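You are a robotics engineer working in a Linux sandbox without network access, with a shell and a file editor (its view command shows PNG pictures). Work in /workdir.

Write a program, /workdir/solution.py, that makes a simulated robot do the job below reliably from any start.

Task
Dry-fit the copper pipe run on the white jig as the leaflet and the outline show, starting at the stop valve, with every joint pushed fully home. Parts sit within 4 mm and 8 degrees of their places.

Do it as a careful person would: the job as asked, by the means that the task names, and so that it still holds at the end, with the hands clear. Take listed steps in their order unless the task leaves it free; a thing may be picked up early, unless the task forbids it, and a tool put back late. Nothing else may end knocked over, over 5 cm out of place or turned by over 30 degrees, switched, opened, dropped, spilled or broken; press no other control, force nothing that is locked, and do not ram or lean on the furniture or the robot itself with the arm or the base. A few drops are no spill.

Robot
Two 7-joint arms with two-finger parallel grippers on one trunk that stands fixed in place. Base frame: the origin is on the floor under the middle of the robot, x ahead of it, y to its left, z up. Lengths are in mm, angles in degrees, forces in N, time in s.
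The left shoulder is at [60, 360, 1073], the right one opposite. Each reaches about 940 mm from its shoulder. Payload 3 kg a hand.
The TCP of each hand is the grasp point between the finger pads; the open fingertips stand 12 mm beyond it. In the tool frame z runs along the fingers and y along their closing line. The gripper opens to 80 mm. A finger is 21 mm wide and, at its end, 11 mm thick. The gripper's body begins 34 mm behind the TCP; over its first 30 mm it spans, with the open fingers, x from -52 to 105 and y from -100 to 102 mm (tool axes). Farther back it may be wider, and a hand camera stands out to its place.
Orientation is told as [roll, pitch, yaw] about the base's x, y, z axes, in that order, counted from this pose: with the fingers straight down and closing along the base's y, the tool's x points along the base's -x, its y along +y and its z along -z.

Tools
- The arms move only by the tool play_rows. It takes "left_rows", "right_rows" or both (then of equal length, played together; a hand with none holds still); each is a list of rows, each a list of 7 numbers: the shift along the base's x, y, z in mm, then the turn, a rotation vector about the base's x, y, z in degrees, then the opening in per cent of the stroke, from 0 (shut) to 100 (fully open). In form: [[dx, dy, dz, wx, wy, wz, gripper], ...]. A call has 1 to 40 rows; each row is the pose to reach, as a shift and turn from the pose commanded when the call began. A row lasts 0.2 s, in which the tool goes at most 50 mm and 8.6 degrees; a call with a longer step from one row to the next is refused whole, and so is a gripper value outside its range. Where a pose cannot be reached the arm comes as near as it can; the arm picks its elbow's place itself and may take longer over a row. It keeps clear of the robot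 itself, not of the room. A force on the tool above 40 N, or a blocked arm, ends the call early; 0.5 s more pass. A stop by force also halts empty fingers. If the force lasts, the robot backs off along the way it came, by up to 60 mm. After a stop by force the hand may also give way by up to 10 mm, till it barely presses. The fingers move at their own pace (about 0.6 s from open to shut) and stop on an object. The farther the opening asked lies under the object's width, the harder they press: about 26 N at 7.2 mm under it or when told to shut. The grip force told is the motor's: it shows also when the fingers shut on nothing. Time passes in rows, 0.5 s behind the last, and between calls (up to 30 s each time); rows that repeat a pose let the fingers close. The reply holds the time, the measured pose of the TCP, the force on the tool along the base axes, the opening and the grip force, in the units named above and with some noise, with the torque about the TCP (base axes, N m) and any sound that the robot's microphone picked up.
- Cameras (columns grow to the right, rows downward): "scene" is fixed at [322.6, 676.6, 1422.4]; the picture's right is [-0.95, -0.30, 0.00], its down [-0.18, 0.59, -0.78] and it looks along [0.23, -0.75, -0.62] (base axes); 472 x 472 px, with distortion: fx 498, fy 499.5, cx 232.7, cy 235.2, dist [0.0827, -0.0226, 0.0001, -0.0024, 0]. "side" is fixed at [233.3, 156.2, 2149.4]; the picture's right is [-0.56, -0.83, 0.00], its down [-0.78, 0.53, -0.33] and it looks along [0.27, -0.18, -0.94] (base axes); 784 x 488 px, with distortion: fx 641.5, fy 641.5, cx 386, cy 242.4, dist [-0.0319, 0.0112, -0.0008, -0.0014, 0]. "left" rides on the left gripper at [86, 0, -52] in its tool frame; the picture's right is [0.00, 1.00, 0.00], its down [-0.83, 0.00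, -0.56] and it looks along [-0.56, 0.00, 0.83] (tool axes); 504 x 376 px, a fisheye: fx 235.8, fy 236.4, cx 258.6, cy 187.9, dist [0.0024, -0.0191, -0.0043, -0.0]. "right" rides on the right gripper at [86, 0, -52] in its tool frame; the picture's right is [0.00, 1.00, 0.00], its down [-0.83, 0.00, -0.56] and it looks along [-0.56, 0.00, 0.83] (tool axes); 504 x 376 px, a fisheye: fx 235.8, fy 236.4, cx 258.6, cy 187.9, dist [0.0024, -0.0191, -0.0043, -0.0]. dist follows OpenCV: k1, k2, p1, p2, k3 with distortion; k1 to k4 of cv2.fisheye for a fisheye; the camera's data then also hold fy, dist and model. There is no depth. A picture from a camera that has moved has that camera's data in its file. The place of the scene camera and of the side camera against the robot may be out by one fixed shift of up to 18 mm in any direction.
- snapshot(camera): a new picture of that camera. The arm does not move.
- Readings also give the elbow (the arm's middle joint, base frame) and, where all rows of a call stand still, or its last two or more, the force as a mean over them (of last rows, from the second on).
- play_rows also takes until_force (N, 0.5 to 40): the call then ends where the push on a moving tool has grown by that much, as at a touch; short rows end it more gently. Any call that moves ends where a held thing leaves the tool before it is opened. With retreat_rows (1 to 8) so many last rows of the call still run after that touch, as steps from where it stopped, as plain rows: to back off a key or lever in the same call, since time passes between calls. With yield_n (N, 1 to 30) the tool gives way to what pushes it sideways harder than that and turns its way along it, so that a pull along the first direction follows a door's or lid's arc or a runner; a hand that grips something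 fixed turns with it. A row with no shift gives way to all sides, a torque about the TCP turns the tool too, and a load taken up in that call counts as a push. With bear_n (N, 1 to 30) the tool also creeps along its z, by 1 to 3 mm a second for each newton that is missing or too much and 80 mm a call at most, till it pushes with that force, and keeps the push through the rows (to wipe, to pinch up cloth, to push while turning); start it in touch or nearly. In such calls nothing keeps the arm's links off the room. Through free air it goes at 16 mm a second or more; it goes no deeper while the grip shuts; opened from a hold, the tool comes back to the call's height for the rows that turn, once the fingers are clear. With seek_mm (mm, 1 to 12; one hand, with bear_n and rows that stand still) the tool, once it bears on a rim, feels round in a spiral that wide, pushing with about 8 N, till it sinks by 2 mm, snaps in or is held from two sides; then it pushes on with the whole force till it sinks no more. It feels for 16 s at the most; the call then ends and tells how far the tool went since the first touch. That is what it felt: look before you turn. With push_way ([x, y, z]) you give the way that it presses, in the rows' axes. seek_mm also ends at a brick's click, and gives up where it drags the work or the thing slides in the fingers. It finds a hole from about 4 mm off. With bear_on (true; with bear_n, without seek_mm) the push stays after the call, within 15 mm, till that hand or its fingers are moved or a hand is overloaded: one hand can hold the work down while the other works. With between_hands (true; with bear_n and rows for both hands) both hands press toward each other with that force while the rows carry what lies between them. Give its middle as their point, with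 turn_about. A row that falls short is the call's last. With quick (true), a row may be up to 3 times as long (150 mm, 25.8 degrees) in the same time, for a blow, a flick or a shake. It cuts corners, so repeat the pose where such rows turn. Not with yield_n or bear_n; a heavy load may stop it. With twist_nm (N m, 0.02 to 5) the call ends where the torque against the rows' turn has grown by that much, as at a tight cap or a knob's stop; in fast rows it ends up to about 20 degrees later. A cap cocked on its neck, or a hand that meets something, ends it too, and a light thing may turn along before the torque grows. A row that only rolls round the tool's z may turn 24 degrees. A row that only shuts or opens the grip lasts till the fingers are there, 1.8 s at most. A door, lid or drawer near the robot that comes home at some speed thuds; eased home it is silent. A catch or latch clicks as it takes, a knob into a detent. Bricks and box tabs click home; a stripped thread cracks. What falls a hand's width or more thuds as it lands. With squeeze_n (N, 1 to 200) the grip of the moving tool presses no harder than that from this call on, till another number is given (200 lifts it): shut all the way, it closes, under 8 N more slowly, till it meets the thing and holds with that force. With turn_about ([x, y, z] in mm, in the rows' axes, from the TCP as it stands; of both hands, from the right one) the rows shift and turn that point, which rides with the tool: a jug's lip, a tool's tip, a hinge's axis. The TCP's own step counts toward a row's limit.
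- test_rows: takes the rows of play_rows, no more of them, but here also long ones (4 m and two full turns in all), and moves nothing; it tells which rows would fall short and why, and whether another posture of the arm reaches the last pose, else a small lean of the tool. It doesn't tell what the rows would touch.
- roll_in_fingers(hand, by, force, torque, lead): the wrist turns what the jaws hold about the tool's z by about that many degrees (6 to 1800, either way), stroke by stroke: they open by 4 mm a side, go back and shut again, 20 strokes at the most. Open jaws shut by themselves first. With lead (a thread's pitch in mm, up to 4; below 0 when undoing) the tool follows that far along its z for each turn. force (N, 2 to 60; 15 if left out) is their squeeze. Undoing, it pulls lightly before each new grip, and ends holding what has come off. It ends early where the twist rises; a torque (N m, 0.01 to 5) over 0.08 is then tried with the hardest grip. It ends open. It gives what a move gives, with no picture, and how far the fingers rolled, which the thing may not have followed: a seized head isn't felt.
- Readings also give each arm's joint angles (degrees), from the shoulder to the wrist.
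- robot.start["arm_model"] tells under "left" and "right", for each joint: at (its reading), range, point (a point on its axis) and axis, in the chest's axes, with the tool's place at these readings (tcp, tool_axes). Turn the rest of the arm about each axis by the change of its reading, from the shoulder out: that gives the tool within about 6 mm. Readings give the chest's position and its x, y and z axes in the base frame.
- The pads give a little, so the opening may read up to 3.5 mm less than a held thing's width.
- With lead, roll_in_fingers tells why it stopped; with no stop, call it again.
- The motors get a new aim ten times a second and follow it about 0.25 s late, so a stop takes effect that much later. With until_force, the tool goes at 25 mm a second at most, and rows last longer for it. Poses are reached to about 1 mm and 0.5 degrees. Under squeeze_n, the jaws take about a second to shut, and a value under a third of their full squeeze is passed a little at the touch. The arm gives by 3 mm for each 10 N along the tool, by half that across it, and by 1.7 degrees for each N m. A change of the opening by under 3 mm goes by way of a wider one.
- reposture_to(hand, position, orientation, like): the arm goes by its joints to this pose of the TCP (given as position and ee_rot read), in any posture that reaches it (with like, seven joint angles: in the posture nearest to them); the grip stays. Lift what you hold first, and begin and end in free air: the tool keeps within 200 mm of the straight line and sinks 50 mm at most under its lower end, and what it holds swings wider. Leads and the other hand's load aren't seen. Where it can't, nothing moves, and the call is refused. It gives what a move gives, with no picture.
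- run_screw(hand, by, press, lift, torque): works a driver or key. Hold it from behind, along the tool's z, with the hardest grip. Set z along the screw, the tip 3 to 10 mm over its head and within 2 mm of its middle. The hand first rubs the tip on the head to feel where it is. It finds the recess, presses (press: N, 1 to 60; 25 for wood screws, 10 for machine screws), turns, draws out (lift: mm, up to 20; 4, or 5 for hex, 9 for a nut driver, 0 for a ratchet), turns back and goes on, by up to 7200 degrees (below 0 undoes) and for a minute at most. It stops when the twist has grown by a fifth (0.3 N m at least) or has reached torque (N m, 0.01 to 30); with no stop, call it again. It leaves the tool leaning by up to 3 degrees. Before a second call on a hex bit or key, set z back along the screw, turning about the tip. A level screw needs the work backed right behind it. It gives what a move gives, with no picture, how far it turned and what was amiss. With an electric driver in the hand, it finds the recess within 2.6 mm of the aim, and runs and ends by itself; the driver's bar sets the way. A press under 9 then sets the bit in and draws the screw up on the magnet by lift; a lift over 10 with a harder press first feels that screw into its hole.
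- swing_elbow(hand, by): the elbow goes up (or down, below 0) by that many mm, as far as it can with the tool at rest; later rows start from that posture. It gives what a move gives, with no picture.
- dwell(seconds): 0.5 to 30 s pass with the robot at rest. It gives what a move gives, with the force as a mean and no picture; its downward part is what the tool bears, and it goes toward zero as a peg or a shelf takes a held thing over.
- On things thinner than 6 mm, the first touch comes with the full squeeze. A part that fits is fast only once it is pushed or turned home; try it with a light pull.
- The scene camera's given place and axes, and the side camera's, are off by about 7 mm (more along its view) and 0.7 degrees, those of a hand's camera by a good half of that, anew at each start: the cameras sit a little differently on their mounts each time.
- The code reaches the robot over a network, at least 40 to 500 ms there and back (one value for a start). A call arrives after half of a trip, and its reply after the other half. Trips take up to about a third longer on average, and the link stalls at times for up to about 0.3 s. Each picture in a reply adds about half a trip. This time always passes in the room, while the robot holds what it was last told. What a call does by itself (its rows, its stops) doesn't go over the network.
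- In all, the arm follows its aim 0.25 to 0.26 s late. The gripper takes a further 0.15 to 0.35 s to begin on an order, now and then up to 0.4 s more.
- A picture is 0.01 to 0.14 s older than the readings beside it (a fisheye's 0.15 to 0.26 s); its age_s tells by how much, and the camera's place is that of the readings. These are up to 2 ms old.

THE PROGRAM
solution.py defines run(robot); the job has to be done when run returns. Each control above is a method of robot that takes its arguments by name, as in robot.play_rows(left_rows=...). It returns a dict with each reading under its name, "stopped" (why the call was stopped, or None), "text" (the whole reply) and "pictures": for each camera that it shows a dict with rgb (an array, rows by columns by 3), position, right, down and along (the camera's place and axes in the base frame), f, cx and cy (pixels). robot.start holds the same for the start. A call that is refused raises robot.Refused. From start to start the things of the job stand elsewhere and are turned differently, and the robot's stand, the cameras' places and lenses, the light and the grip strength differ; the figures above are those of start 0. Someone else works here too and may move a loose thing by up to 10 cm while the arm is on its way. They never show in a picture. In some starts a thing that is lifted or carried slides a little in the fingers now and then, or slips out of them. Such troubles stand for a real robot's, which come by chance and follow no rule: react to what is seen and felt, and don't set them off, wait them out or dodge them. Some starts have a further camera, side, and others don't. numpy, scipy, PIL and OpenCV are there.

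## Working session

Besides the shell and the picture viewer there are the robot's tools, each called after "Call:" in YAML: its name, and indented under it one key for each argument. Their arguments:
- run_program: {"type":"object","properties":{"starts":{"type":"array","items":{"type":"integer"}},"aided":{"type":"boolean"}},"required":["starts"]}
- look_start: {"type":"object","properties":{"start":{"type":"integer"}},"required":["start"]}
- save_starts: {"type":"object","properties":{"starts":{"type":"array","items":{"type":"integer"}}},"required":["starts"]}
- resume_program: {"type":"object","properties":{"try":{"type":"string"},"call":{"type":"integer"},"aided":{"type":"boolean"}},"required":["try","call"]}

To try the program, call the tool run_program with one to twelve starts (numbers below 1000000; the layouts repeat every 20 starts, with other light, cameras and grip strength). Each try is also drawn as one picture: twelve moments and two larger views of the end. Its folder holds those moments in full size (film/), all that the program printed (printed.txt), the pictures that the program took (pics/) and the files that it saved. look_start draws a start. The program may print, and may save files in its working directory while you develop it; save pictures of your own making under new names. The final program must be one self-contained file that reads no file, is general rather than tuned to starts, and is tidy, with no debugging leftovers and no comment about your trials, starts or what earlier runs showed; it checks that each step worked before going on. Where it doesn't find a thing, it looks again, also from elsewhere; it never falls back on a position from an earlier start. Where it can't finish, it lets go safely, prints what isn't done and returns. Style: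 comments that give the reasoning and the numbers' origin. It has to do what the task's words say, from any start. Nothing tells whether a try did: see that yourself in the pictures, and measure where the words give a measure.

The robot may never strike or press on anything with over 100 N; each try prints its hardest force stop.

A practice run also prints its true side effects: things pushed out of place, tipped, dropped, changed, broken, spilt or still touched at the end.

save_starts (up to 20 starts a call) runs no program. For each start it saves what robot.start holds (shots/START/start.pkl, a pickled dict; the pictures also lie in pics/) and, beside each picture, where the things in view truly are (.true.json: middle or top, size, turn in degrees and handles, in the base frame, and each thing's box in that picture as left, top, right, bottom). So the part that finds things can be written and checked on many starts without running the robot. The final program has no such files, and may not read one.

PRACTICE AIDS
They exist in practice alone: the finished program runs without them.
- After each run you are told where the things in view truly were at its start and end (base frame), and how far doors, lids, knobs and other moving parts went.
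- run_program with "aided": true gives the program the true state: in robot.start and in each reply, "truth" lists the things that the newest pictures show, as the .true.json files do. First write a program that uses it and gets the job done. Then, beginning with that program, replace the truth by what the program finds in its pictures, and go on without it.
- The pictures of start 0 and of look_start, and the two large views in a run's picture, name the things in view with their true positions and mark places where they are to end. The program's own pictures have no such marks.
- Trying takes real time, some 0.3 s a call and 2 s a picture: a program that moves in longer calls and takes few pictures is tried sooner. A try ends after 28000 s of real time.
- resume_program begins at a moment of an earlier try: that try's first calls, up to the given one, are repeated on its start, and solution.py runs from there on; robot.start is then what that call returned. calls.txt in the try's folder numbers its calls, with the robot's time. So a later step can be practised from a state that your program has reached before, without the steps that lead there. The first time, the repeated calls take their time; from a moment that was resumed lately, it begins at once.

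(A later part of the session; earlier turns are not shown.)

```bash
cd /workdir; grep -n "JIG" runs/035_start3/trace.txt | head; awk '/JIG/{f=1} f' runs/035_start3/trace.txt | grep -v "^ *[0-9.]* *play\|call" | cut -c1-260 | head -220; grep -B1 JIG runs/035_start3/trace.txt | cut -c1-400
```

```text
239:JIG [561.4 10.8 751.3 0.0 0.0 0.1]
JIG [561.4 10.8 751.3 0.0 0.0 0.1]
TEST 13 -90 yaw 180 depth 7 side 0 pitch 0 roll 0
    0.8:-0.1 0.8:-0.4 2.0:0.9 2.2:2.9 2.0:2.2 2.1:4.7 2.6:6.7 2.5:5.3 2.6:7.3 2.6:7.5 2.7:9.1/s2
       3:(1.2,0.0;0) 5:(-1.2,0.6;0) 7:(2.2,-0.1;2) 10:(-0.3,-0.4;-2) 11:(-0.4,-1.7;-2) 12:(0.4,-2.7;-1) 13:(0.4,-2.5;-1) 14:(2.3,-0.8;1) 15:(2.1,-1.8;1) 16:(2.6,-1.8;1)
TEST 11 90 yaw 0 depth 7 side 10 pitch 0 roll 0
    at -5.9:-0.0
       11:(-0.4,-1.7;-2) 12:(0.4,-2.7;-1) 13:(0.4,-2.5;-1)
    at -4.4:0.2
       11:(-0.4,-1.7;-2) 12:(0.4,-2.7;-1) 13:(0.4,-2.5;-1)
    at -3.5:0.2
       11:(-0.4,-1.7;-2) 12:(0.4,-2.7;-1) 13:(0.4,-2.5;-1)
    at -2.3:0.1
       11:(-0.4,-1.7;-2) 12:(0.4,-2.7;-1) 13:(0.4,-2.5;-1)
    at -1.0:0.5
       11:(-0.4,-0.7;-3) 12:(0.4,-0.7;0) 13:(0.4,-0.5;-1)
    at 0.1:0.7
       11:(-0.4,0.3;-2) 12:(0.4,0.3;0) 13:(0.4,-0.5;-1)
    at 1.0:3.2/z2
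       11:(-1.4,1.3;0) 12:(-0.6,1.3;-1) 13:(0.4,1.5;-3)
    -5.9:-0.0 -4.4:0.2 -3.5:0.2 -3.1:-0.1 -2.3:0.1 -2.3:-0.1 -1.0:0.5 0.1:0.7 0.1:0.6 0.7:2.4/z2 1.0:3.2/z2
       3:(1.2,0.0;0) 5:(-1.2,0.6;0) 7:(2.2,-0.1;2) 10:(-1.3,0.6;1) 11:(-1.4,1.3;0) 12:(-0.6,1.3;-1) 13:(0.4,1.5;-3) 14:(2.3,-0.8;1) 15:(2.1,-0.8;1) 16:(2.6,-1.8;1)
TEST 13 -90 yaw 180 depth 7 side 0 pitch 0 roll 0
    0.8:0.3 0.8:1.5/z2 1.5:1.7/z2 1.6:1.2/z2 2.4:3.2/z3 2.6:2.9/z3 2.9:4.6/z2 2.9:6.1/z2 3.0:8.1/s2 3.0:8.3/s2 3.1:10.4
       3:(1.2,0.0;0) 5:(-1.2,0.6;0) 7:(2.2,-0.1;2) 10:(-1.3,-0.4;-1) 11:(-0.4,-1.7;-2) 12:(0.4,-2.7;0) 13:(0.4,-2.5;-2) 14:(2.3,-0.8;1) 15:(2.1,-0.8;1) 16:(2.6,-1.8;1)
TEST 11 90 yaw 90 depth 7 side 10 pitch 0 roll 0
    at -6.1:5.1
       11:(-1.4,1.3;0) 12:(-0.6,1.3;-1) 13:(0.4,1.5;-2)
    at -5.2:7.7/z3/s2
       11:(-1.4,2.3;2) 12:(-1.6,3.3;0) 13:(-0.6,3.5;-2)
    at -4.1:7.6/z3
       11:(-1.4,2.3;2) 12:(-1.6,3.3;0) 13:(-0.6,3.5;-2)
    at -2.9:8.9/z4
       11:(-1.4,2.3;2) 12:(-1.6,3.3;0) 13:(-0.6,3.5;-2)
    at -2.2:9.3/z3/s-2
       11:(-1.4,2.3;2) 12:(-1.6,3.3;0) 13:(-0.6,3.5;-2)
    -6.7:3.7 -6.1:5.1 -6.1:4.9/z2 -5.8:5.8 -5.7:5.8/z2 -5.7:6.6/z3 -5.2:7.7/z3/s2 -4.1:7.6/z3 -2.9:8.9/z4 -2.5:8.2/z3 -2.2:9.3/z3/s-2
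       3:(1.2,0.0;0) 5:(-1.2,-0.4;1) 7:(2.2,-1.1;1) 10:(-1.3,0.6;2) 11:(-1.4,2.3;2) 12:(-1.6,2.3;-1) 13:(-0.6,3.5;-2) 14:(2.3,-0.8;0) 15:(2.1,-0.8;0) 16:(2.6,-0.8;1)
TEST 13 -90 yaw 180 depth 7 side 0 pitch 0 roll 0
    1.4:0.2 2.2:2.2 2.4:2.6 2.8:3.2 2.7:4.6 2.7:5.5 2.7:5.6 2.7:6.1 2.8:8.3 2.8:8.6 2.9:10.7
       3:(0.2,0.0;0) 5:(-1.2,0.6;0) 7:(2.2,-1.1;1) 10:(-1.3,-0.4;-2) 11:(-0.4,-1.7;-2) 12:(0.4,-2.7;0) 13:(0.4,-1.5;-2) 14:(2.3,-0.8;0) 15:(2.1,-0.8;0) 16:(1.6,-0.8;1)
TEST 11 90 yaw 0 depth -2.50 side 10 pitch 0 roll 0
    at -6.1:0.0
       11:(-0.4,-1.7;-2) 12:(0.4,-2.7;0) 13:(0.4,-1.5;-2)
    at -4.2:-0.1
       11:(-0.4,-1.7;-2) 12:(0.4,-2.7;0) 13:(0.4,-1.5;-2)
    at -3.3:-0.2
       11:(-0.4,-1.7;-2) 12:(0.4,-2.7;0) 13:(0.4,-1.5;-2)
    at -2.4:0.0
       11:(-0.4,-1.7;-2) 12:(0.4,-2.7;0) 13:(0.4,-1.5;-2)
    at -1.6:0.1
       11:(-0.4,-1.7;-2) 12:(0.4,-1.7;0) 13:(0.4,-1.5;-2)
    at -0.3:0.3
       11:(-0.4,-0.7;-2) 12:(0.4,-0.7;-1) 13:(0.4,-0.5;-2)
    at 0.5:0.4
       11:(-0.4,0.3;-1) 12:(0.4,0.3;-1) 13:(0.4,0.5;-2)
    -5.6:0.1 -5.6:-0.3 -4.2:-0.1 -3.3:-0.2 -3.3:0.1 -2.4:0.0 -1.6:0.1 -0.3:0.3 0.5:0.4 0.5:0.8 1.0:2.5
       3:(0.2,0.0;0) 5:(-1.2,0.6;0) 7:(2.2,-1.1;1) 10:(-1.3,0.6;1) 11:(-1.4,1.3;0) 12:(0.4,1.3;-1) 13:(0.4,0.5;-2) 14:(2.3,-0.8;0) 15:(2.1,-0.8;0) 16:(1.6,-0.8;1)
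TEST 13 -90 yaw 180 depth -2.50 side 0 pitch 0 roll 0
    1.4:0.4 2.1:1.0 2.8:2.7 2.8:2.8 2.8:4.0 2.8:4.5 2.8:5.4 2.9:7.7 2.9:7.9 2.9:7.6 3.0:9.9
       3:(0.2,0.0;0) 5:(-1.2,0.6;0) 7:(1.2,-1.1;1) 10:(-1.3,-0.4;-2) 11:(-0.4,-1.7;-2) 12:(0.4,-2.7;0) 13:(0.4,-2.5;-2) 14:(2.3,-0.8;0) 15:(2.1,-0.8;0) 16:(1.6,-0.8;1)
TEST 11 90 yaw 0 depth 7 side 10 pitch 0 roll 0
    at -6.1:-0.2
       11:(-0.4,-1.7;-2) 12:(0.4,-2.7;0) 13:(0.4,-2.5;-2)
    at -5.1:-0.0
       11:(-0.4,-1.7;-2) 12:(0.4,-2.7;0) 13:(0.4,-2.5;-2)
    at -4.4:0.3
       11:(-0.4,-1.7;-2) 12:(0.4,-2.7;0) 13:(0.4,-2.5;-2)
    at -2.6:0.0
       11:(-0.4,-1.7;-2) 12:(0.4,-2.7;0) 13:(0.4,-2.5;-2)
    at -1.4:0.4
       11:(-0.4,-0.7;-2) 12:(0.4,-1.7;0) 13:(0.4,-1.5;-2)
    at -0.7:0.7
       11:(-0.4,0.3;-2) 12:(0.4,-0.7;0) 13:(0.4,-0.5;-2)
    at -0.1:2.6
       11:(-0.4,0.3;-2) 12:(0.4,0.3;-1) 13:(0.4,0.5;-2)
    at 0.9:6.5
       11:(-0.4,1.3;0) 12:(0.4,1.3;-1) 13:(0.4,1.5;-2)
    -0.8:1.0 -0.7:0.7 -0.8:0.4 -0.8:0.5 -0.1:2.6 0.1:3.2 0.4:5.4/z2 0.9:6.5 1.0:7.7 1.1:8.5/s-2 1.2:10.0/z2
       3:(0.2,0.0;0) 5:(-0.2,-0.4;1) 7:(1.2,-1.1;1) 10:(-0.3,0.6;1) 11:(0.6,1.3;1) 12:(-0.6,2.3;0) 13:(-0.6,3.5;-1) 14:(1.3,-0.8;0) 15:(2.1,-0.8;0) 16:(1.6,-0.8;1)
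TEST 13 -90 yaw 180 depth 7 side 0 pitch 0 roll 0
    at -6.4:-0.4
       11:(0.6,1.3;1) 12:(-0.6,2.3;0) 13:(-0.6,3.5;-1)
    at -5.3:0.1
       11:(0.6,1.3;1) 12:(-0.6,2.3;0) 13:(-0.6,3.5;-1)
    at -4.7:0.1
       11:(0.6,1.3;1) 12:(-0.6,2.3;0) 13:(-0.6,3.5;-1)
    at -3.6:0.0
       11:(0.6,1.3;1) 12:(0.4,2.3;0) 13:(-0.6,2.5;-1)
    at -2.7:0.3
       11:(0.6,1.3;1) 12:(0.4,2.3;0) 13:(-0.6,1.5;0)
    at -1.1:0.3
       11:(0.6,0.3;0) 12:(0.4,0.3;0) 13:(0.4,0.5;0)
    at -0.4:0.4
       11:(0.6,-0.7;0) 12:(0.4,-0.7;0) 13:(-0.6,-0.5;0)
    at 0.8:0.4
       11:(-0.4,-1.7;-1) 12:(0.4,-1.7;0) 13:(0.4,-1.5;0)
    -5.3:0.1 -4.7:0.1 -4.3:0.1 -3.6:0.0 -2.7:0.3 -1.1:0.3 -1.2:-0.1 -0.4:0.4 -0.4:0.4 0.8:0.4 0.9:0.1
       3:(0.2,0.0;0) 5:(-0.2,-0.4;1) 7:(1.2,-1.1;1) 10:(-0.3,-0.4;-1) 11:(-0.4,-1.7;-1) 12:(0.4,-1.7;0) 13:(0.4,-1.5;-1) 14:(1.3,-0.8;0) 15:(2.1,-0.8;0) 16:(1.6,-0.8;1)
TEST 7 90 yaw 0 depth 7 side 0 pitch 0 roll 0
    1.2:1.4 1.2:1.3 2.2:2.9 2.5:3.3 2.8:4.9 2.8:4.8 3.3:7.3 3.3:7.2 3.7:8.1/s2 3.8:8.8 4.1:10.5
       3:(0.2,0.0;0) 5:(0.8,0.6;0) 7:(0.2,0.9;-1) 10:(0.7,-0.4;-2) 11:(0.6,-1.7;-1) 12:(0.4,-1.7;1) 13:(0.4,-1.5;-1) 14:(0.3,1.2;1) 15:(0.1,0.2;1) 16:(0.6,0.2;1)
TEST 7 90 yaw 0 depth 7 side 6 pitch 0 roll 0
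    -0.3:0.3 0.4:-0.2 0.9:0.0 1.5:2.1 1.6:2.8 1.6:3.1/z2 1.6:3.1 2.0:6.1 2.0:7.8 2.1:8.7 2.3:10.5
       3:(0.2,0.0;0) 5:(-0.2,-0.4;0) 7:(1.2,-2.1;-1) 10:(-0.3,-0.4;0) 11:(0.6,-0.7;0) 12:(0.4,-1.7;1) 13:(0.4,-1.5;-1) 14:(0.3,-0.8;-2) 15:(0.1,1.2;-2) 16:(0.6,2.2;-3)
TEST 7 90 yaw 0 depth 7 side 12 pitch 0 roll 0
    -2.1:0.1 -1.6:0.3 -0.8:0.7 -0.5:0.5 0.3:1.0 0.8:2.6 0.8:2.8 0.9:5.1 1.0:5.5 1.1:7.0 1.3:9.1
       3:(0.2,0.0;0) 5:(0.8,0.6;0) 7:(0.2,0.9;-1) 10:(0.7,-0.4;-2) 11:(0.6,-0.7;0) 12:(0.4,-0.7;1) 13:(0.4,-1.5;0) 14:(-0.7,1.2;1) 15:(-0.9,0.2;0) 16:(-0.4,0.2;0)
TEST 7 90 yaw 0 depth 3 side 12 pitch 0 roll 0
    -2.6:-0.0 -2.0:-0.0 -1.7:-0.2 -1.8:-0.1 -0.4:0.3 0.5:0.3 0.5:0.2 0.9:2.1 1.0:4.1 1.3:6.9 1.4:9.4
       3:(0.2,0.0;0) 5:(0.8,0.6;0) 7:(-0.8,0.9;-1) 10:(0.7,-0.4;-2) 11:(0.6,-0.7;0) 12:(0.4,-0.7;1) 13:(0.4,-1.5;0) 14:(-1.7,1.2;1) 15:(-1.9,0.2;1) 16:(-1.4,0.2;0)
TEST 7 90 yaw 0 depth -2.50 side 12 pitch 0 roll 0
    0.6:-0.0 1.1:1.5 1.4:2.8 1.4:2.2 1.9:5.3 1.9:6.2 2.4:6.3 2.5:7.3/z2 2.9:8.6 3.0:8.7 3.1:9.8/z3
       3:(0.2,0.0;0) 5:(0.8,0.6;0) 7:(-1.8,-0.1;-2) 10:(0.7,-0.4;-2) 11:(0.6,-0.7;0) 12:(0.4,-0.7;1) 13:(0.4,-1.5;0) 14:(-2.7,0.2;0) 15:(-1.9,1.2;0) 16:(-2.4,0.2;1)
TEST 7 90 yaw 90 depth 7 side 0 pitch 0 roll 0
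    -4.9:0.0 -4.0:0.1 -4.0:-0.2 -2.9:1.4 -2.9:1.9 -2.6:3.4/z3 -2.5:3.5/z2 -2.3:5.3/z3 -1.9:8.0 -1.9:8.0 -1.7:10.4
       3:(0.2,0.0;0) 5:(0.8,0.6;0) 7:(-1.8,0.9;-1) 10:(0.7,-0.4;-2) 11:(0.6,-0.7;0) 12:(0.4,-0.7;0) 13:(0.4,-1.5;0) 14:(-2.7,1.2;1) 15:(-2.9,0.2;1) 16:(-2.4,-0.8;1)
TEST 7 90 yaw 90 depth 7 side 10 pitch 0 roll 0
    -8.4:0.1 -7.7:-0.0 -7.7:0.1 -6.6:2.7 -6.5:3.4 -6.2:4.7 -6.0:5.4 -6.0:5.3 -5.7:7.3 -5.7:7.1 -5.2:9.9
       3:(0.2,0.0;0) 5:(-0.2,0.6;0) 7:(-0.8,-0.1;-1) 10:(0.7,-0.4;-2) 11:(0.6,-0.7;0) 12:(0.4,-0.7;0) 13:(0.4,-1.5;0) 14:(-1.7,0.2;-1) 15:(-1.9,0.2;0) 16:(-2.4,0.2;2)
TEST 7 90 yaw 90 depth 3 side 10 pitch 0 roll 0
    -2.9:0.1 -1.2:1.8 -1.2:1.3 -0.9:2.4/z2 -0.7:3.4/z3 0.2:3.9/z3/s2 0.5:5.7/z3 1.0:5.5/z3 1.3:6.8/z3 1.4:7.3/z3 1.7:9.4/z3/s-2
       3:(0.2,0.0;0) 5:(0.8,0.6;0) 7:(-1.8,0.9;-1) 10:(0.7,-0.4;-2) 11:(0.6,-0.7;0) 12:(0.4,-0.7;0) 13:(0.4,-1.5;0) 14:(-2.7,1.2;1) 15:(-2.9,0.2;1) 16:(-2.4,-0.8;1)
TEST 7 90 yaw 90 depth -2.50 side 10 pitch 0 roll 0
    -1.9:-0.0 -0.8:0.1 -0.0:0.0 0.7:2.1 0.7:2.8/s-2 1.0:4.7/z2/s-2 1.1:6.0 1.2:6.3/z2 1.7:8.9/z3 1.8:8.7/z3 2.1:11.1/s-2
       3:(0.2,0.0;0) 5:(-0.2,-0.4;0) 7:(0.2,-3.1;-2) 10:(0.7,-0.4;0) 11:(0.6,-0.7;0) 12:(0.4,-0.7;0) 13:(0.4,-1.5;0) 14:(-1.7,-0.8;-3) 15:(-1.9,2.2;-2) 16:(-2.4,2.2;-1)
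TEST 7 90 yaw 0 depth 7 side 0 pitch 10 roll 0
    -2.1:0.4 -1.6:0.4 -1.0:0.8 -0.0:2.1 0.2:3.1 0.3:3.0 0.5:3.6 1.1:5.7 1.4:7.3/z3/s2 1.6:8.9/z2 1.8:9.8/z2/s2
       3:(0.2,0.0;0) 5:(0.8,0.6;0) 7:(0.2,0.9;-1) 10:(0.7,-0.4;-2) 11:(0.6,-0.7;0) 12:(0.4,-0.7;0) 13:(0.4,-1.5;0) 14:(-0.7,1.2;1) 15:(-1.9,0.2;1) 16:(-2.4,0.2;1)
TEST 7 90 yaw 0 depth 7 side 0 pitch 0 roll 8
    2.8:0.4 3.8:0.3 3.9:1.2 4.2:2.5 4.4:3.6 4.6:4.9 4.9:5.7 4.9:6.3 5.1:7.9/z2 5.1:8.7/z4/s2 5.4:9.3
       3:(1.2,0.0;1) 5:(2.8,0.6;1) 7:(4.2,0.9;-1) 10:(2.7,0.6;1) 11:(2.6,-0.7;-1) 12:(1.4,-0.7;1) 13:(0.4,-0.5;0) 14:(3.3,-0.8;-2) 15:(-1.9,-2.8;1) 16:(-1.4,-2.8;1)
TEST 7 90 yaw 0 depth 7 side 0 pitch 0 roll -8
    0.5:1.3 0.6:1.3 1.9:3.0 1.9:2.7 2.2:3.8 2.4:4.6 2.7:5.8/z2 2.7:6.2 3.2:7.7/z2 3.2:7.6/z2 3.4:10.3
       3:(0.2,0.0;0) 5:(-0.2,0.6;0) 7:(-0.8,0.9;-1) 10:(0.7,-0.4;-1) 11:(0.6,-0.7;0) 12:(0.4,-0.7;0) 13:(0.4,-0.5;-1) 14:(-1.7,1.2;1) 15:(-6.9,0.2;0) 16:(-9.4,0.2;-4)
TEST 7 90 yaw 0 depth 7 side 0 pitch 20 roll 0
    -4.2:-0.3 -4.2:-0.2 -2.9:0.7 -2.8:0.6 -2.4:1.7 -2.4:1.9 -1.8:4.6 -1.7:5.1 -1.4:6.5 -1.2:7.1 -0.8:9.3
       3:(0.2,0.0;0) 5:(-0.2,0.6;0) 7:(-0.8,0.9;-1) 10:(0.7,-0.4;-1) 11:(0.6,-0.7;0) 12:(0.4,-0.7;0) 13:(0.4,-0.5;-1) 14:(-0.7,1.2;1) 15:(-6.9,0.2;0) 16:(-9.4,0.2;-4)
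TEST 7 90 yaw 0 depth -2.50 side 0 pitch 20 roll 0
    1.0:1.5 1.0:1.4 2.1:2.6 2.4:3.8/z3 2.5:3.8/z3 3.1:5.8/z4/s-2 3.2:6.0/z3/s-2 3.2:6.5/z2/s-2 3.5:8.5/z4 3.5:7.5/z3 3.6:10.0/z3
       3:(0.2,0.0;0) 5:(-0.2,-0.4;1) 7:(-1.8,-3.1;-2) 10:(-0.3,-0.4;0) 11:(0.6,-0.7;0) 12:(0.4,-0.7;0) 13:(0.4,-0.5;-1) 14:(-2.7,-0.8;-2) 15:(-6.9,1.2;-4) 16:(-10.4,3.2;-3)
TEST 16 0 yaw 0 depth 7 side 0 pitch 0 roll 0
    -1.3:0.6 -0.6:0.2 -0.2:0.7 1.0:1.5 1.0:1.3 1.4:2.8 1.8:2.9 2.4:3.6 2.8:6.3/z2 2.7:8.6/z4/s-2 3.0:10.3/z4/s-2
       3:(0.2,0.0;0) 5:(-0.2,-0.4;0) 7:(2.2,-0.1;1) 10:(-0.3,-0.4;0) 11:(0.6,-0.7;0) 12:(0.4,-0.7;0) 13:(0.4,-0.5;-2) 14:(2.3,0.2;-1) 15:(2.1,1.2;-1) 16:(2.6,1.2;0)
TEST 7 180 yaw 180 depth 7 side -10 pitch 0 roll 0
    at -6.1:-0.1
       5:(-0.2,-0.4;0) 7:(2.2,-0.1;1) 14:(2.3,0.2;-1) 15:(2.1,1.2;-1) 16:(2.6,1.2;0)
    at -4.6:-0.0
       5:(-0.2,-0.4;0) 7:(2.2,-0.1;1) 14:(2.3,0.2;-1) 15:(2.1,1.2;-1) 16:(2.6,1.2;0)
    at -3.3:0.1
       5:(-0.2,-0.4;0) 7:(2.2,-0.1;1) 14:(2.3,0.2;-1) 15:(2.1,1.2;-1) 16:(2.6,1.2;0)
    at -2.4:-0.0
       5:(-0.2,-0.4;0) 7:(1.2,-0.1;1) 14:(1.3,0.2;-1) 15:(1.1,1.2;-1) 16:(1.6,1.2;0)
    at -1.6:0.1
       5:(-0.2,-0.4;0) 7:(1.2,-0.1;2) 14:(1.3,0.2;-1) 15:(1.1,0.2;-1) 16:(1.6,1.2;0)
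    at -0.4:0.4
       5:(-0.2,-0.4;0) 7:(-0.8,-0.1;1) 14:(-0.7,0.2;0) 15:(-0.9,0.2;-1) 16:(0.6,0.2;-1)
    at 0.3:2.2
       5:(-0.2,-0.4;0) 7:(-1.8,-0.1;0) 14:(-1.7,0.2;0) 15:(-0.9,0.2;-1) 16:(-0.4,0.2;-1)
    at 1.2:5.4
       5:(0.8,-0.4;0) 7:(-1.8,-0.1;-2) 14:(-2.7,0.2;0) 15:(-2.9,0.2;0) 16:(-1.4,0.2;0)
    -5.9:-0.0 -4.6:-0.0 -4.6:-0.0 -3.3:0.1 -2.4:-0.0 -1.6:0.1 -0.4:0.4 -0.4:0.2 0.3:2.2 0.4:3.0 1.2:5.4
       3:(0.2,0.0;0) 5:(0.8,-0.4;0) 7:(-1.8,-0.1;-2) 10:(-0.3,-0.4;0) 11:(0.6,-0.7;0) 12:(0.4,-0.7;0) 13:(0.4,-0.5;-2) 14:(-2.7,0.2;0) 15:(-2.9,0.2;0) 16:(-1.4,0.2;0)
TEST 16 0 yaw 0 depth 7 side 0 pitch 0 roll 0
    -0.6:0.4 0.2:0.6 1.1:0.7 1.1:0.7 2.3:2.0 2.8:2.4 2.8:2.2 3.1:4.0 3.2:4.0 3.3:6.7/z2 3.4:10.0/z4
       3:(0.2,0.0;0) 5:(-0.2,0.6;0) 7:(2.2,-0.1;2) 10:(-0.3,-0.4;-1) 11:(0.6,-0.7;0) 12:(0.4,-0.7;0) 13:(0.4,-0.5;-2) 14:(2.3,-0.8;0) 15:(2.1,0.2;0) 16:(2.6,-0.8;0)
TEST 7 180 yaw 90 depth -2.50 side -10 pitch 0 roll 0
    at -6.3:0.2
       5:(-0.2,0.6;0) 7:(2.2,-0.1;2) 14:(2.3,-0.8;0) 15:(2.1,0.2;0) 16:(2.6,-0.8;0)
    at -4.9:0.1
       5:(-0.2,0.6;0) 7:(2.2,-0.1;2) 14:(2.3,-0.8;0) 15:(2.1,0.2;0) 16:(2.6,-0.8;0)
    at -4.2:0.6
       5:(-0.2,0.6;0) 7:(2.2,-0.1;2) 14:(2.3,-0.8;0) 15:(2.1,0.2;0) 16:(2.6,-0.8;0)
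    at -3.2:0.2
       5:(-0.2,0.6;0) 7:(2.2,-0.1;2) 14:(2.3,-0.8;0) 15:(2.1,-0.8;0) 16:(2.6,-0.8;0)
    at -2.3:0.5
       5:(-0.2,0.6;0) 7:(1.2,-0.1;2) 14:(1.3,-0.8;0) 15:(1.1,-0.8;0) 16:(1.6,-0.8;0)
    at -1.0:0.3
       5:(-0.2,0.6;0) 7:(-0.8,-0.1;2) 14:(0.3,-0.8;0) 15:(0.1,-0.8;0) 16:(0.6,-0.8;0)
    at -0.0:2.9
       5:(-0.2,0.6;0) 7:(-1.8,0.9;-1) 14:(-1.7,0.2;1) 15:(-1.9,-0.8;1) 16:(-2.4,-0.8;1)
    at 0.7:5.0
       5:(0.8,0.6;0) 7:(-2.8,0.9;-2) 14:(-2.7,1.2;0) 15:(-2.9,0.2;0) 16:(-2.4,0.2;0)
    -3.2:0.2 -3.6:-0.1 -2.3:0.5 -1.0:0.3 -1.4:0.7 -0.5:2.4 -0.0:2.9 -0.0:3.0 0.7:5.0 0.8:6.0 1.1:8.0
       3:(0.2,0.0;0) 5:(0.8,0.6;0) 7:(-1.8,0.9;-2) 10:(0.7,-0.4;-1) 11:(0.6,-0.7;0) 12:(0.4,-0.7;0) 13:(0.4,-0.5;-2) 14:(-2.7,1.2;0) 15:(-2.9,1.2;0) 16:(-3.4,0.2;0)
       2:(0.0,-0.3;1) 3:(1.2,0.0;0) 4:(0.0,0.3;-1) 5:(-1.2,0.6;0) 6:(0.0,-0.1;2) 7:(2.2,-0.1;1) 8:(1.3,0.0;0) 9:(1.1,0.0;0) 10:(-1.3,-0.4;-1) 11:(-0.4,-1.7;-2) 12:(0.4,-1.7;-1) 13:(0.4,-2.5;0) 14:(2.3,-0.8;1) 15:(2.1,-1.8;1) 16:(2.6,-1.8;1)
JIG [561.4 10.8 751.3 0.0 0.0 0.1]
```

```bash
cd /workdir; cat src/e_arm.py; cat src/z_dbg.py
```

```text
# ------------------------------------------------------------------ the arms

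def hand_boxes(gap):
    """The hand as boxes (low corner, high corner) in the tool frame, fingers gap apart.

    The sizes are the data sheet's, split up by the hand's shape: the body tapers and is only
    62 mm thick, the camera stands out on a stalk, and a finger thickens toward its root.
    """
    g = gap / 2
    finger = [((-10.5, g, -6), (10.5, g + 12, 12)), ((-10.5, g, -18), (10.5, g + 20, -6)),
              ((-11, g, -34), (11, g + 27, -18))]
    other = [((a[0], -b[1], a[2]), (b[0], -a[1], b[2])) for a, b in finger]
    return np.array(finger + other + [((-31, -97, -110), (31, 97, -34)),
                                      ((-31, -103, -110), (31, 103, -66)),
                                      ((-55, -45, -200), (55, 45, -48)),
                                      ((30, -25, -100), (106, 25, -45))], float)


CAMERA = pose((86, 0, -52))     # a hand camera's place in the tool frame
LOOKS_ALONG = np.array([-.56, 0, .83])


class Arm:
    """One arm with its gripper and camera."""

    def __init__(self, robot, side):
        self.robot, self.side = robot, side
        self.chest = pose(robot.start["chest position"])
        self.chest[:3, :3] = np.transpose(robot.start["chest axes"])
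        self.model = {key: np.array(value) for key, value in robot.start["arm_model"][side].items()}
        self.shoulder = carry(self.chest, self.model["point"][0])
        self.outward = np.sign(self.shoulder[1])
        self.mount, self.white = np.eye(4), np.ones(3)
        self.read(robot.start)
        self.aim, self.opening = self.tool, min(self.width, 80)

    def read(self, reply):
        roll, pitch, yaw = reply[self.side + "_ee_rot"]
        self.tool = tool_pose(reply[self.side + "_position"], yaw, pitch, roll)
        self.width = reply[self.side + "_width"]
        self.joints = np.array(reply[self.side + "_joint angles"])
        self.force = np.array(reply.get(self.side + "_mean force", reply[self.side + "_force"]))
        self.stopped = reply["stopped"]

    def chain(self, joints):
        """At those joint angles: the tool's pose, its motion for a degree of each, the elbow."""
        model, T, axes, points = self.model, self.chest, [], []
        for point, axis, turn in zip(model["point"], unit(model["axis"]), joints - model["at"]):
            axes.append(T[:3, :3] @ axis)
            points.append(carry(T, point))
            T = T @ pose(point, axis * turn) @ pose(-point)
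        T = T @ pose(model["tcp"])
        T[:3, :3] = T[:3, :3] @ model["tool_axes"].T
        return T, np.c_[np.radians(np.cross(axes, T[:3, 3] - points)), axes].T, points[3]

    def follow(self, joints, T):
        """The joints at the nearby pose T. The robot gets there by turning them least."""
        for _ in range(3):
            S, motion, _ = self.chain(joints)
            error = np.r_[(T - S)[:3, 3], turn_between(S, T)]
            joints = joints + motion.T @ np.linalg.solve(motion @ motion.T + .002 * np.eye(6), error)
        return joints

    def slouch(self, joints):
        """How far a posture is from a good one.

        Good is the arm in one upright plane (third and fifth joint at 0) and no joint near its
        end. But the elbow's housing is 220 mm wide and a wall may stand close by the shoulder,
        so the elbow is to keep 45 mm inward of that.
        """
        low, high = self.model["range"].T
        cramped = np.maximum(12 - np.minimum(joints - low, high - joints), 0)
        out = max(0, self.outward * (self.chain(joints)[2] - self.shoulder)[1] + 45)
        return norm([joints[2] / 12, joints[4] / 20, out / 8, *cramped / 2])

    def wrist(self, T):
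        """The wrist's centre and the hand's turn against the arm, in a good posture.

        By the arm model the centre lies 207 mm behind the TCP and 88 mm toward the forearm,
        and the last joint has the middle of its range at 45 degrees of turn inward.
        """
        back = T[:3, 3] - 207 * T[:3, 2]
        out = back - self.shoulder - 200 * UP
        out = unit(out - T[:3, 2] * (out @ T[:3, 2]))
        turn = np.degrees(np.arctan2(-out @ T[:3, 1], -out @ T[:3, 0]))
        return back - 88 * out, wrap(turn + 45 * self.outward)

    def strain(self, T, slack=0):
        """0 for an easy pose, growing toward the limits, None beyond them.

        Upper arm and forearm are 327 and 393 mm long; the last joint turns 164 degrees. With
        the hand in line with the forearm, the wrist has to flail for small turns; past that
        line, the forearm has to twist right round.
        """
        centre, turn = self.wrist(T)
        reach = centre - self.shoulder
        stretch = norm(reach)
        if not 230 < stretch < 706 + 4 * slack or abs(turn) > 145 + 4 * slack:
            return None
        # the forearm's axis points 12 degrees below the line from elbow to wrist
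        forearm = np.degrees(np.arccos(-reach[2] / stretch)
                             - np.arccos((393 ** 2 - 327 ** 2 + stretch ** 2) / (786 * stretch))) - 12
        bend = forearm - np.degrees(np.arctan2(T[:2, 2] @ unit(reach[:2]), -T[2, 2]))
        if bend < -15:
            return None
        return max(0, stretch - 670) / 20 + max(0, abs(turn) - 100) / 60 + max(0, 18 - bend) / 8

    def play(self, path, still=2, **options):
        """Run through the poses of path, one a row. Returns whether a touch ended it."""
        rows = [[*(T[:3, 3] - self.aim[:3, 3]), *turn_between(self.aim, T), self.opening / .8]
                for T in [*path] + [path[-1]] * still]
        try:
            self.read(self.robot.play_rows(**{self.side + "_rows": np.array(rows).tolist()}, **options))
        except self.robot.Refused as refusal:
            raise Trouble(f"a move was refused: {refusal}")
        if self.stopped and "until_force" in options and "on the tool changed" in self.stopped:
            # the robot's own aim now lies on the rows' line, as far along as the tool got
            way = unit(path[-1][:3, 3] - self.aim[:3, 3])
            self.aim = shifted(self.aim, way * ((self.tool - self.aim)[:3, 3] @ way))
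            return True
        self.aim = path[-1]
        self.check_arrival()
        return False

    def check_arrival(self):
        if (self.stopped or norm((self.tool - self.aim)[:3, 3]) > 12
                or norm(turn_between(self.tool, self.aim)) > 5):
            self.aim = self.tool
            raise Trouble(f"the {self.side} arm didn't get there: {self.stopped or 'out of reach'}")

    def line(self, T, pace, spin=0):
        """Rows straight to T at pace mm each; spin is a turn about z that they must include."""
        start = self.aim
        shift = T[:3, 3] - start[:3, 3]
        rest = turn_between(start, level(0, 0, 0, -spin) @ T)
        count = int(max(norm(shift) / pace, (abs(spin) + norm(rest)) / 7)) + 1
        path = []
        for t in np.arange(1, count + 1) / count:
            path.append(level(0, 0, 0, spin * t) @ pose(turn=rest * t) @ start)
            path[-1][:3, 3] = start[:3, 3] + shift * t
        return path

    def move(self, T, pace=35, **options):
        """Straight to T, in calls of under 40 rows. Returns whether a touch ended it."""
        path = self.line(T, pace)
        return any(self.play(part, **options) for part in np.array_split(path, len(path) // 36 + 1))

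    def sweep(self, T, spin=0):
        """A long move through free air. It halts to right the elbow before that drifts far."""
        path = self.line(T, 35, spin)
        while path:
            joints, count, least = self.joints, 0, self.slouch(self.joints)
            while count < min(len(path), 36) and (now := self.slouch(joints)) < max(least + 1, 4):
                joints, count, least = self.follow(joints, path[count]), count + 1, min(least, now)
            self.play(path[:count])
            path = path[count:]
            self.right_elbow()

    def right_elbow(self):
        """With the tool at rest, swing the elbow to where the arm slouches least."""
        here, options = self.chain(self.joints)[0], [(self.slouch(self.joints) - .6, [])]
        for sense in (1, -1):
            trail, way = [self.joints], None
            for _ in range(21):
                free = np.linalg.svd(self.chain(trail[-1])[1])[2][-1]    # it doesn't move the tool
                way = sense * free if way is None else np.sign(free @ way) * free
                trail = [*trail, self.follow(trail[-1] + 4 * way, here)]
                options.append((self.slouch(trail[-1]) + .02 * len(trail), trail[1:]))
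        angles = Rotation.from_matrix((self.aim @ DOWNWARD)[:3, :3]).as_euler("xyz", degrees=True)
        # The joints go evenly to their aim. Over 7 of those steps the tool strays by under 5 mm.
        for like in cheapest(options)[1][::-7][::-1]:
            try:
                self.read(self.robot.reposture_to(hand=self.side, position=self.aim[:3, 3].tolist(),
                                                  orientation=angles.tolist(), like=like.tolist()))
            except self.robot.Refused:
                return
            self.check_arrival()

    def settle(self, T, point=(0, 0, 0), within=.35, tries=4):
        """Go to T and take out what the joints' friction leaves, as seen at point (tool frame)."""
        self.move(T, pace=20)
        for _ in range(tries):
            turn = turn_between(self.tool, T)
            if norm(carry(T, point) - carry(self.tool, point)) < within and norm(turn) < .5:
                break
            aim = pose(turn=.7 * turn) @ self.aim
            aim[:3, 3] = self.aim[:3, 3] + .7 * (T[:3, 3] - self.tool[:3, 3])
            self.play([aim])

    def feel(self, shift, force, pace=1):
        """Move by shift till the push grows by force. Returns whether it did.

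        A stop takes 0.25 s, so at 1 mm a row the push passes the limit by about 4 N.
        """
        return self.move(shifted(self.aim, shift), pace, still=1, until_force=force)

    def open_to(self, gap):
        if abs(gap - self.opening) > .1:
            self.opening = gap
            self.play([self.aim], still=3)

    def hand(self):
        """The fingers and the body as they stand, for leaving them out of a picture."""
        boxes = hand_boxes(self.width)[:7]
        boxes[6, 1, 2] -= 5     # the body's edge is rounded, so the camera sees a little farther
        return [carry(self.tool, box(*b)) for b in boxes]

    def look(self, board=()):
        # a fisheye's picture is a quarter of a second old, so the arm must have come to rest
        self.read(self.robot.dwell(seconds=.5))
        shots = []
        # The exposure flickers from picture to picture, and clipped red spoils the hues.
        while len(shots) < 3 and all(clipped > .015 for clipped, _ in shots):
            data = self.robot.snapshot(camera=self.side)["pictures"][self.side]
            shots.append((np.mean((data["rgb"][..., 0] > 252) & (data["rgb"][..., 2] < 170)), data))
        return View(cheapest(shots)[1], self.mount, self.white, self.hand(), board)

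    def shut(self):
        """Slowly first, as fingers at full speed would kick loose parts out of their joints."""
        self.opening = 0
        self.play([self.aim], still=7, squeeze_n=7)
        self.play([self.aim], still=2, squeeze_n=200)

    def relax(self, way):
        """Stop pushing that way, without moving."""
        self.play([shifted(self.aim, way * ((self.tool - self.aim)[:3, 3] @ way))])

    def release(self, gap):
        """Open to that gap, and draw the fingers out along themselves; wider if they catch."""
        out = self.aim @ pose((0, 0, -32))
        for extra in (0, 4, 8):
            self.open_to(min(gap + extra, 80))
            if not self.move(out, 3, still=0, until_force=10):
                return
            self.move(self.aim @ pose((0, 0, 2)), still=0)
        raise Trouble("the fingers are caught")



# ===== development hooks
import pickle, time, traceback, sys
LOG = []; _me = [None]; _truth = [[]]
def _fmt(T): return np.r_[T[:3, 3], Rotation.from_matrix(T[:3, :3]).as_euler('xyz', degrees=True)].round(1).tolist()
def _fmt_tool(T): return _fmt(T @ DOWNWARD)
def _s(a):
    if isinstance(a, np.ndarray): return str(_fmt(a) if a.shape == (4, 4) else a.round(1).tolist()).replace(',', '')
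    return f'{a:.2f}' if isinstance(a, (float, np.floating)) else str(a)
def _true_of(kind, point):
    key = kind.name.split()[0] if kind.is_pipe else kind.name.split()[-1]
    c = [t for t in _truth[0] if key in t['name'].split() and 'centre' in t]
    return min(c, key=lambda t: norm(np.array(t['centre']) - point), default=None)
_out = open('trace.txt', 'w')
def say(*a): print(*map(_s, a), file=_out, flush=True)
def note(*a):
    extra = []; me = _me[0]
    if a[0] == 'hold':
        T = me.arm.tool @ inv(me.grasp); t = _true_of(me.held.kind, carry(T, me.held.kind.middle)); extra = ['#', len(LOG) - 4]
        if t: extra += ['true', (np.array(t['centre']) - carry(T, me.held.kind.middle)) @ me.arm.tool[:3, :3], t['tilt']]
    if a[0] == 'seen':
        k = STEPS[a[1]].kind; m = carry(me.site.drawn(a[1]), k.middle); t = _true_of(k, m); extra = ['#', len(LOG) - 3]
        if t: extra += ['true', np.array(t['centre']) - m, t['yaw'] % 90]
    say('  ', *a, *extra)
_print = print
def print(*a, **k):
    _print(*a, **k)
    if 'file' not in k: say(f'{_now[0]:.0f}s PRINT', *a)
_now = [0, 0]; _last = ['']
_read = Arm.read
def _r(self, reply):
    _read(self, reply); _now[0] = reply['time']; _last[0] = reply['text']
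    ex = [k for k in reply if 'lean' in k or 'sound' in k or 'heard' in k]
    if ex: say('   !!', reply['time'], {k: reply[k] for k in ex})
    if DEBUG.get('calls'): say('      .', reply['time'], self.side[0], _fmt_tool(self.tool), self.width, reply[self.side + '_force'], (self.stopped or '')[:70], self.joints.round().astype(int).tolist(), np.round(reply[self.side + "_elbow"]))
Arm.read = _r
_vinit = View.__init__
VIEWS = []
def _vi(self, *a, **k):
    _vinit(self, *a, **k); self.id = len(VIEWS); VIEWS.append((a, k))
View.__init__ = _vi
_fit = fit
def fit(kind, start, views, others, pivot, spread, reach=6):
    T, q = _fit(kind, start, views, others, pivot, spread, reach)
    f = sys._getframe(1)
    while f.f_code.co_name.startswith('<'): f = f.f_back
    who = f.f_code.co_name
    if who not in ('take_stock', 'rate'):
        LOG.append(dict(who=who, kind=kind.name, start=start, views=[v.id for v in views], others=[np.float32(o) for o in others], pivot=pivot, spread=spread, reach=reach, T=T, q=q, t=_now[0]))
        if who in ('pick',): say('   pick #', len(LOG) - 1, q, inv(pivot) @ T @ inv(start) @ pivot)
    return T, q
def _wrap(name, after):
    f = getattr(Fitter, name)
    def g(self, *a, **k):
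        t = time.process_time(); r = f(self, *a, **k); s = after(self, r, *a)
        say(f'{_now[0]:.0f}s {name} [{time.process_time() - t:.0f}]', *s)
        return r
    setattr(Fitter, name, g)
def _meas(s, r, p):
    t = _true_of(p.kind, p.middle())
    return (p.kind.name, p.T, LOG[-1]['q'], '#', len(LOG) - 1, *(['true', np.array(t['centre']) - p.middle(), t['yaw'], t['tilt']] if t else []))
_wrap('survey_jig', lambda s, r, a: (s.site.jig, *[x for a in s.arms for x in (a.mount, a.white.round(2).tolist())]))
_wrap('survey_table', lambda s, r, a: (*[x for p, n, e in s.site.walls for x in (carry(inv(s.site.jig), p), n.round(2).tolist(), e - s.site.jig[1, 3])], inv(s.site.jig) @ s.site.boards[1][0], s.site.boards[1][2]))
_wrap('take_stock', lambda s, r, *a: [len(s.site.loose) + len(s.site.placed), 'v', len(VIEWS) - 1] + [f'{p.kind.name[:4]}({p.T[0,3]:.0f},{p.T[1,3]:.0f},{heading(p.T[:3,0]):.0f})' for p in s.site.loose])
_wrap('measure', _meas)
_wrap('plan', lambda s, r, p, n, sl=0: (n, sl, r[0].side, r[1].tool @ DOWNWARD, 'at', r[2] @ DOWNWARD, *(['relay', r[3] @ DOWNWARD] if r[3] is not None else [])))
_wrap('grip', lambda s, r, *a: [s.arm.width])
_wrap('insert', lambda s, r, n: [n])
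_wrap('finish', lambda s, r: [])
_wrap('topple', lambda s, r, p: [p.T])
_adj = Fitter.press
def _adj2(self, *a):
    try: return _adj(self, *a)
    except Trouble as e: say('   PRESS FAILED', *a, e); raise
Fitter.press = _adj2
_re = Arm.right_elbow
def _re2(self):
    j = self.joints; _re(self)
    if self.joints is not j and DEBUG.get('elbow'): say('   elbow', self.side[0], j.round().astype(int), self.joints.round().astype(int))
Arm.right_elbow = _re2
_cal = calibrate
def calibrate(jig, shots):
    r = _cal(jig, shots); say('cal', jig, [s[0] for s in shots]); LOG.append(dict(who='cal', jig=jig, shots=shots, r=r)); return r
class _Robot:
    def __init__(self, robot): self.__dict__['r'] = robot
    def __getattr__(self, k): return getattr(self.r, k)
    def snapshot(self, **k):
        r = self.r.snapshot(**k); t = r.get('truth') or []
        _truth[0] = t if isinstance(t, list) else [x for v in t.values() for x in v]
        return r
def run(robot):
    try:
        _me[0] = Fitter(_Robot(robot)); _me[0].run()
    except Exception as e:
        print(repr(e), [(f.name, f.lineno) for f in traceback.extract_tb(e.__traceback__)][2:]); print(_last[0][:300])
    finally: pickle.dump((VIEWS, LOG), open('log.pkl', 'wb'))
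```

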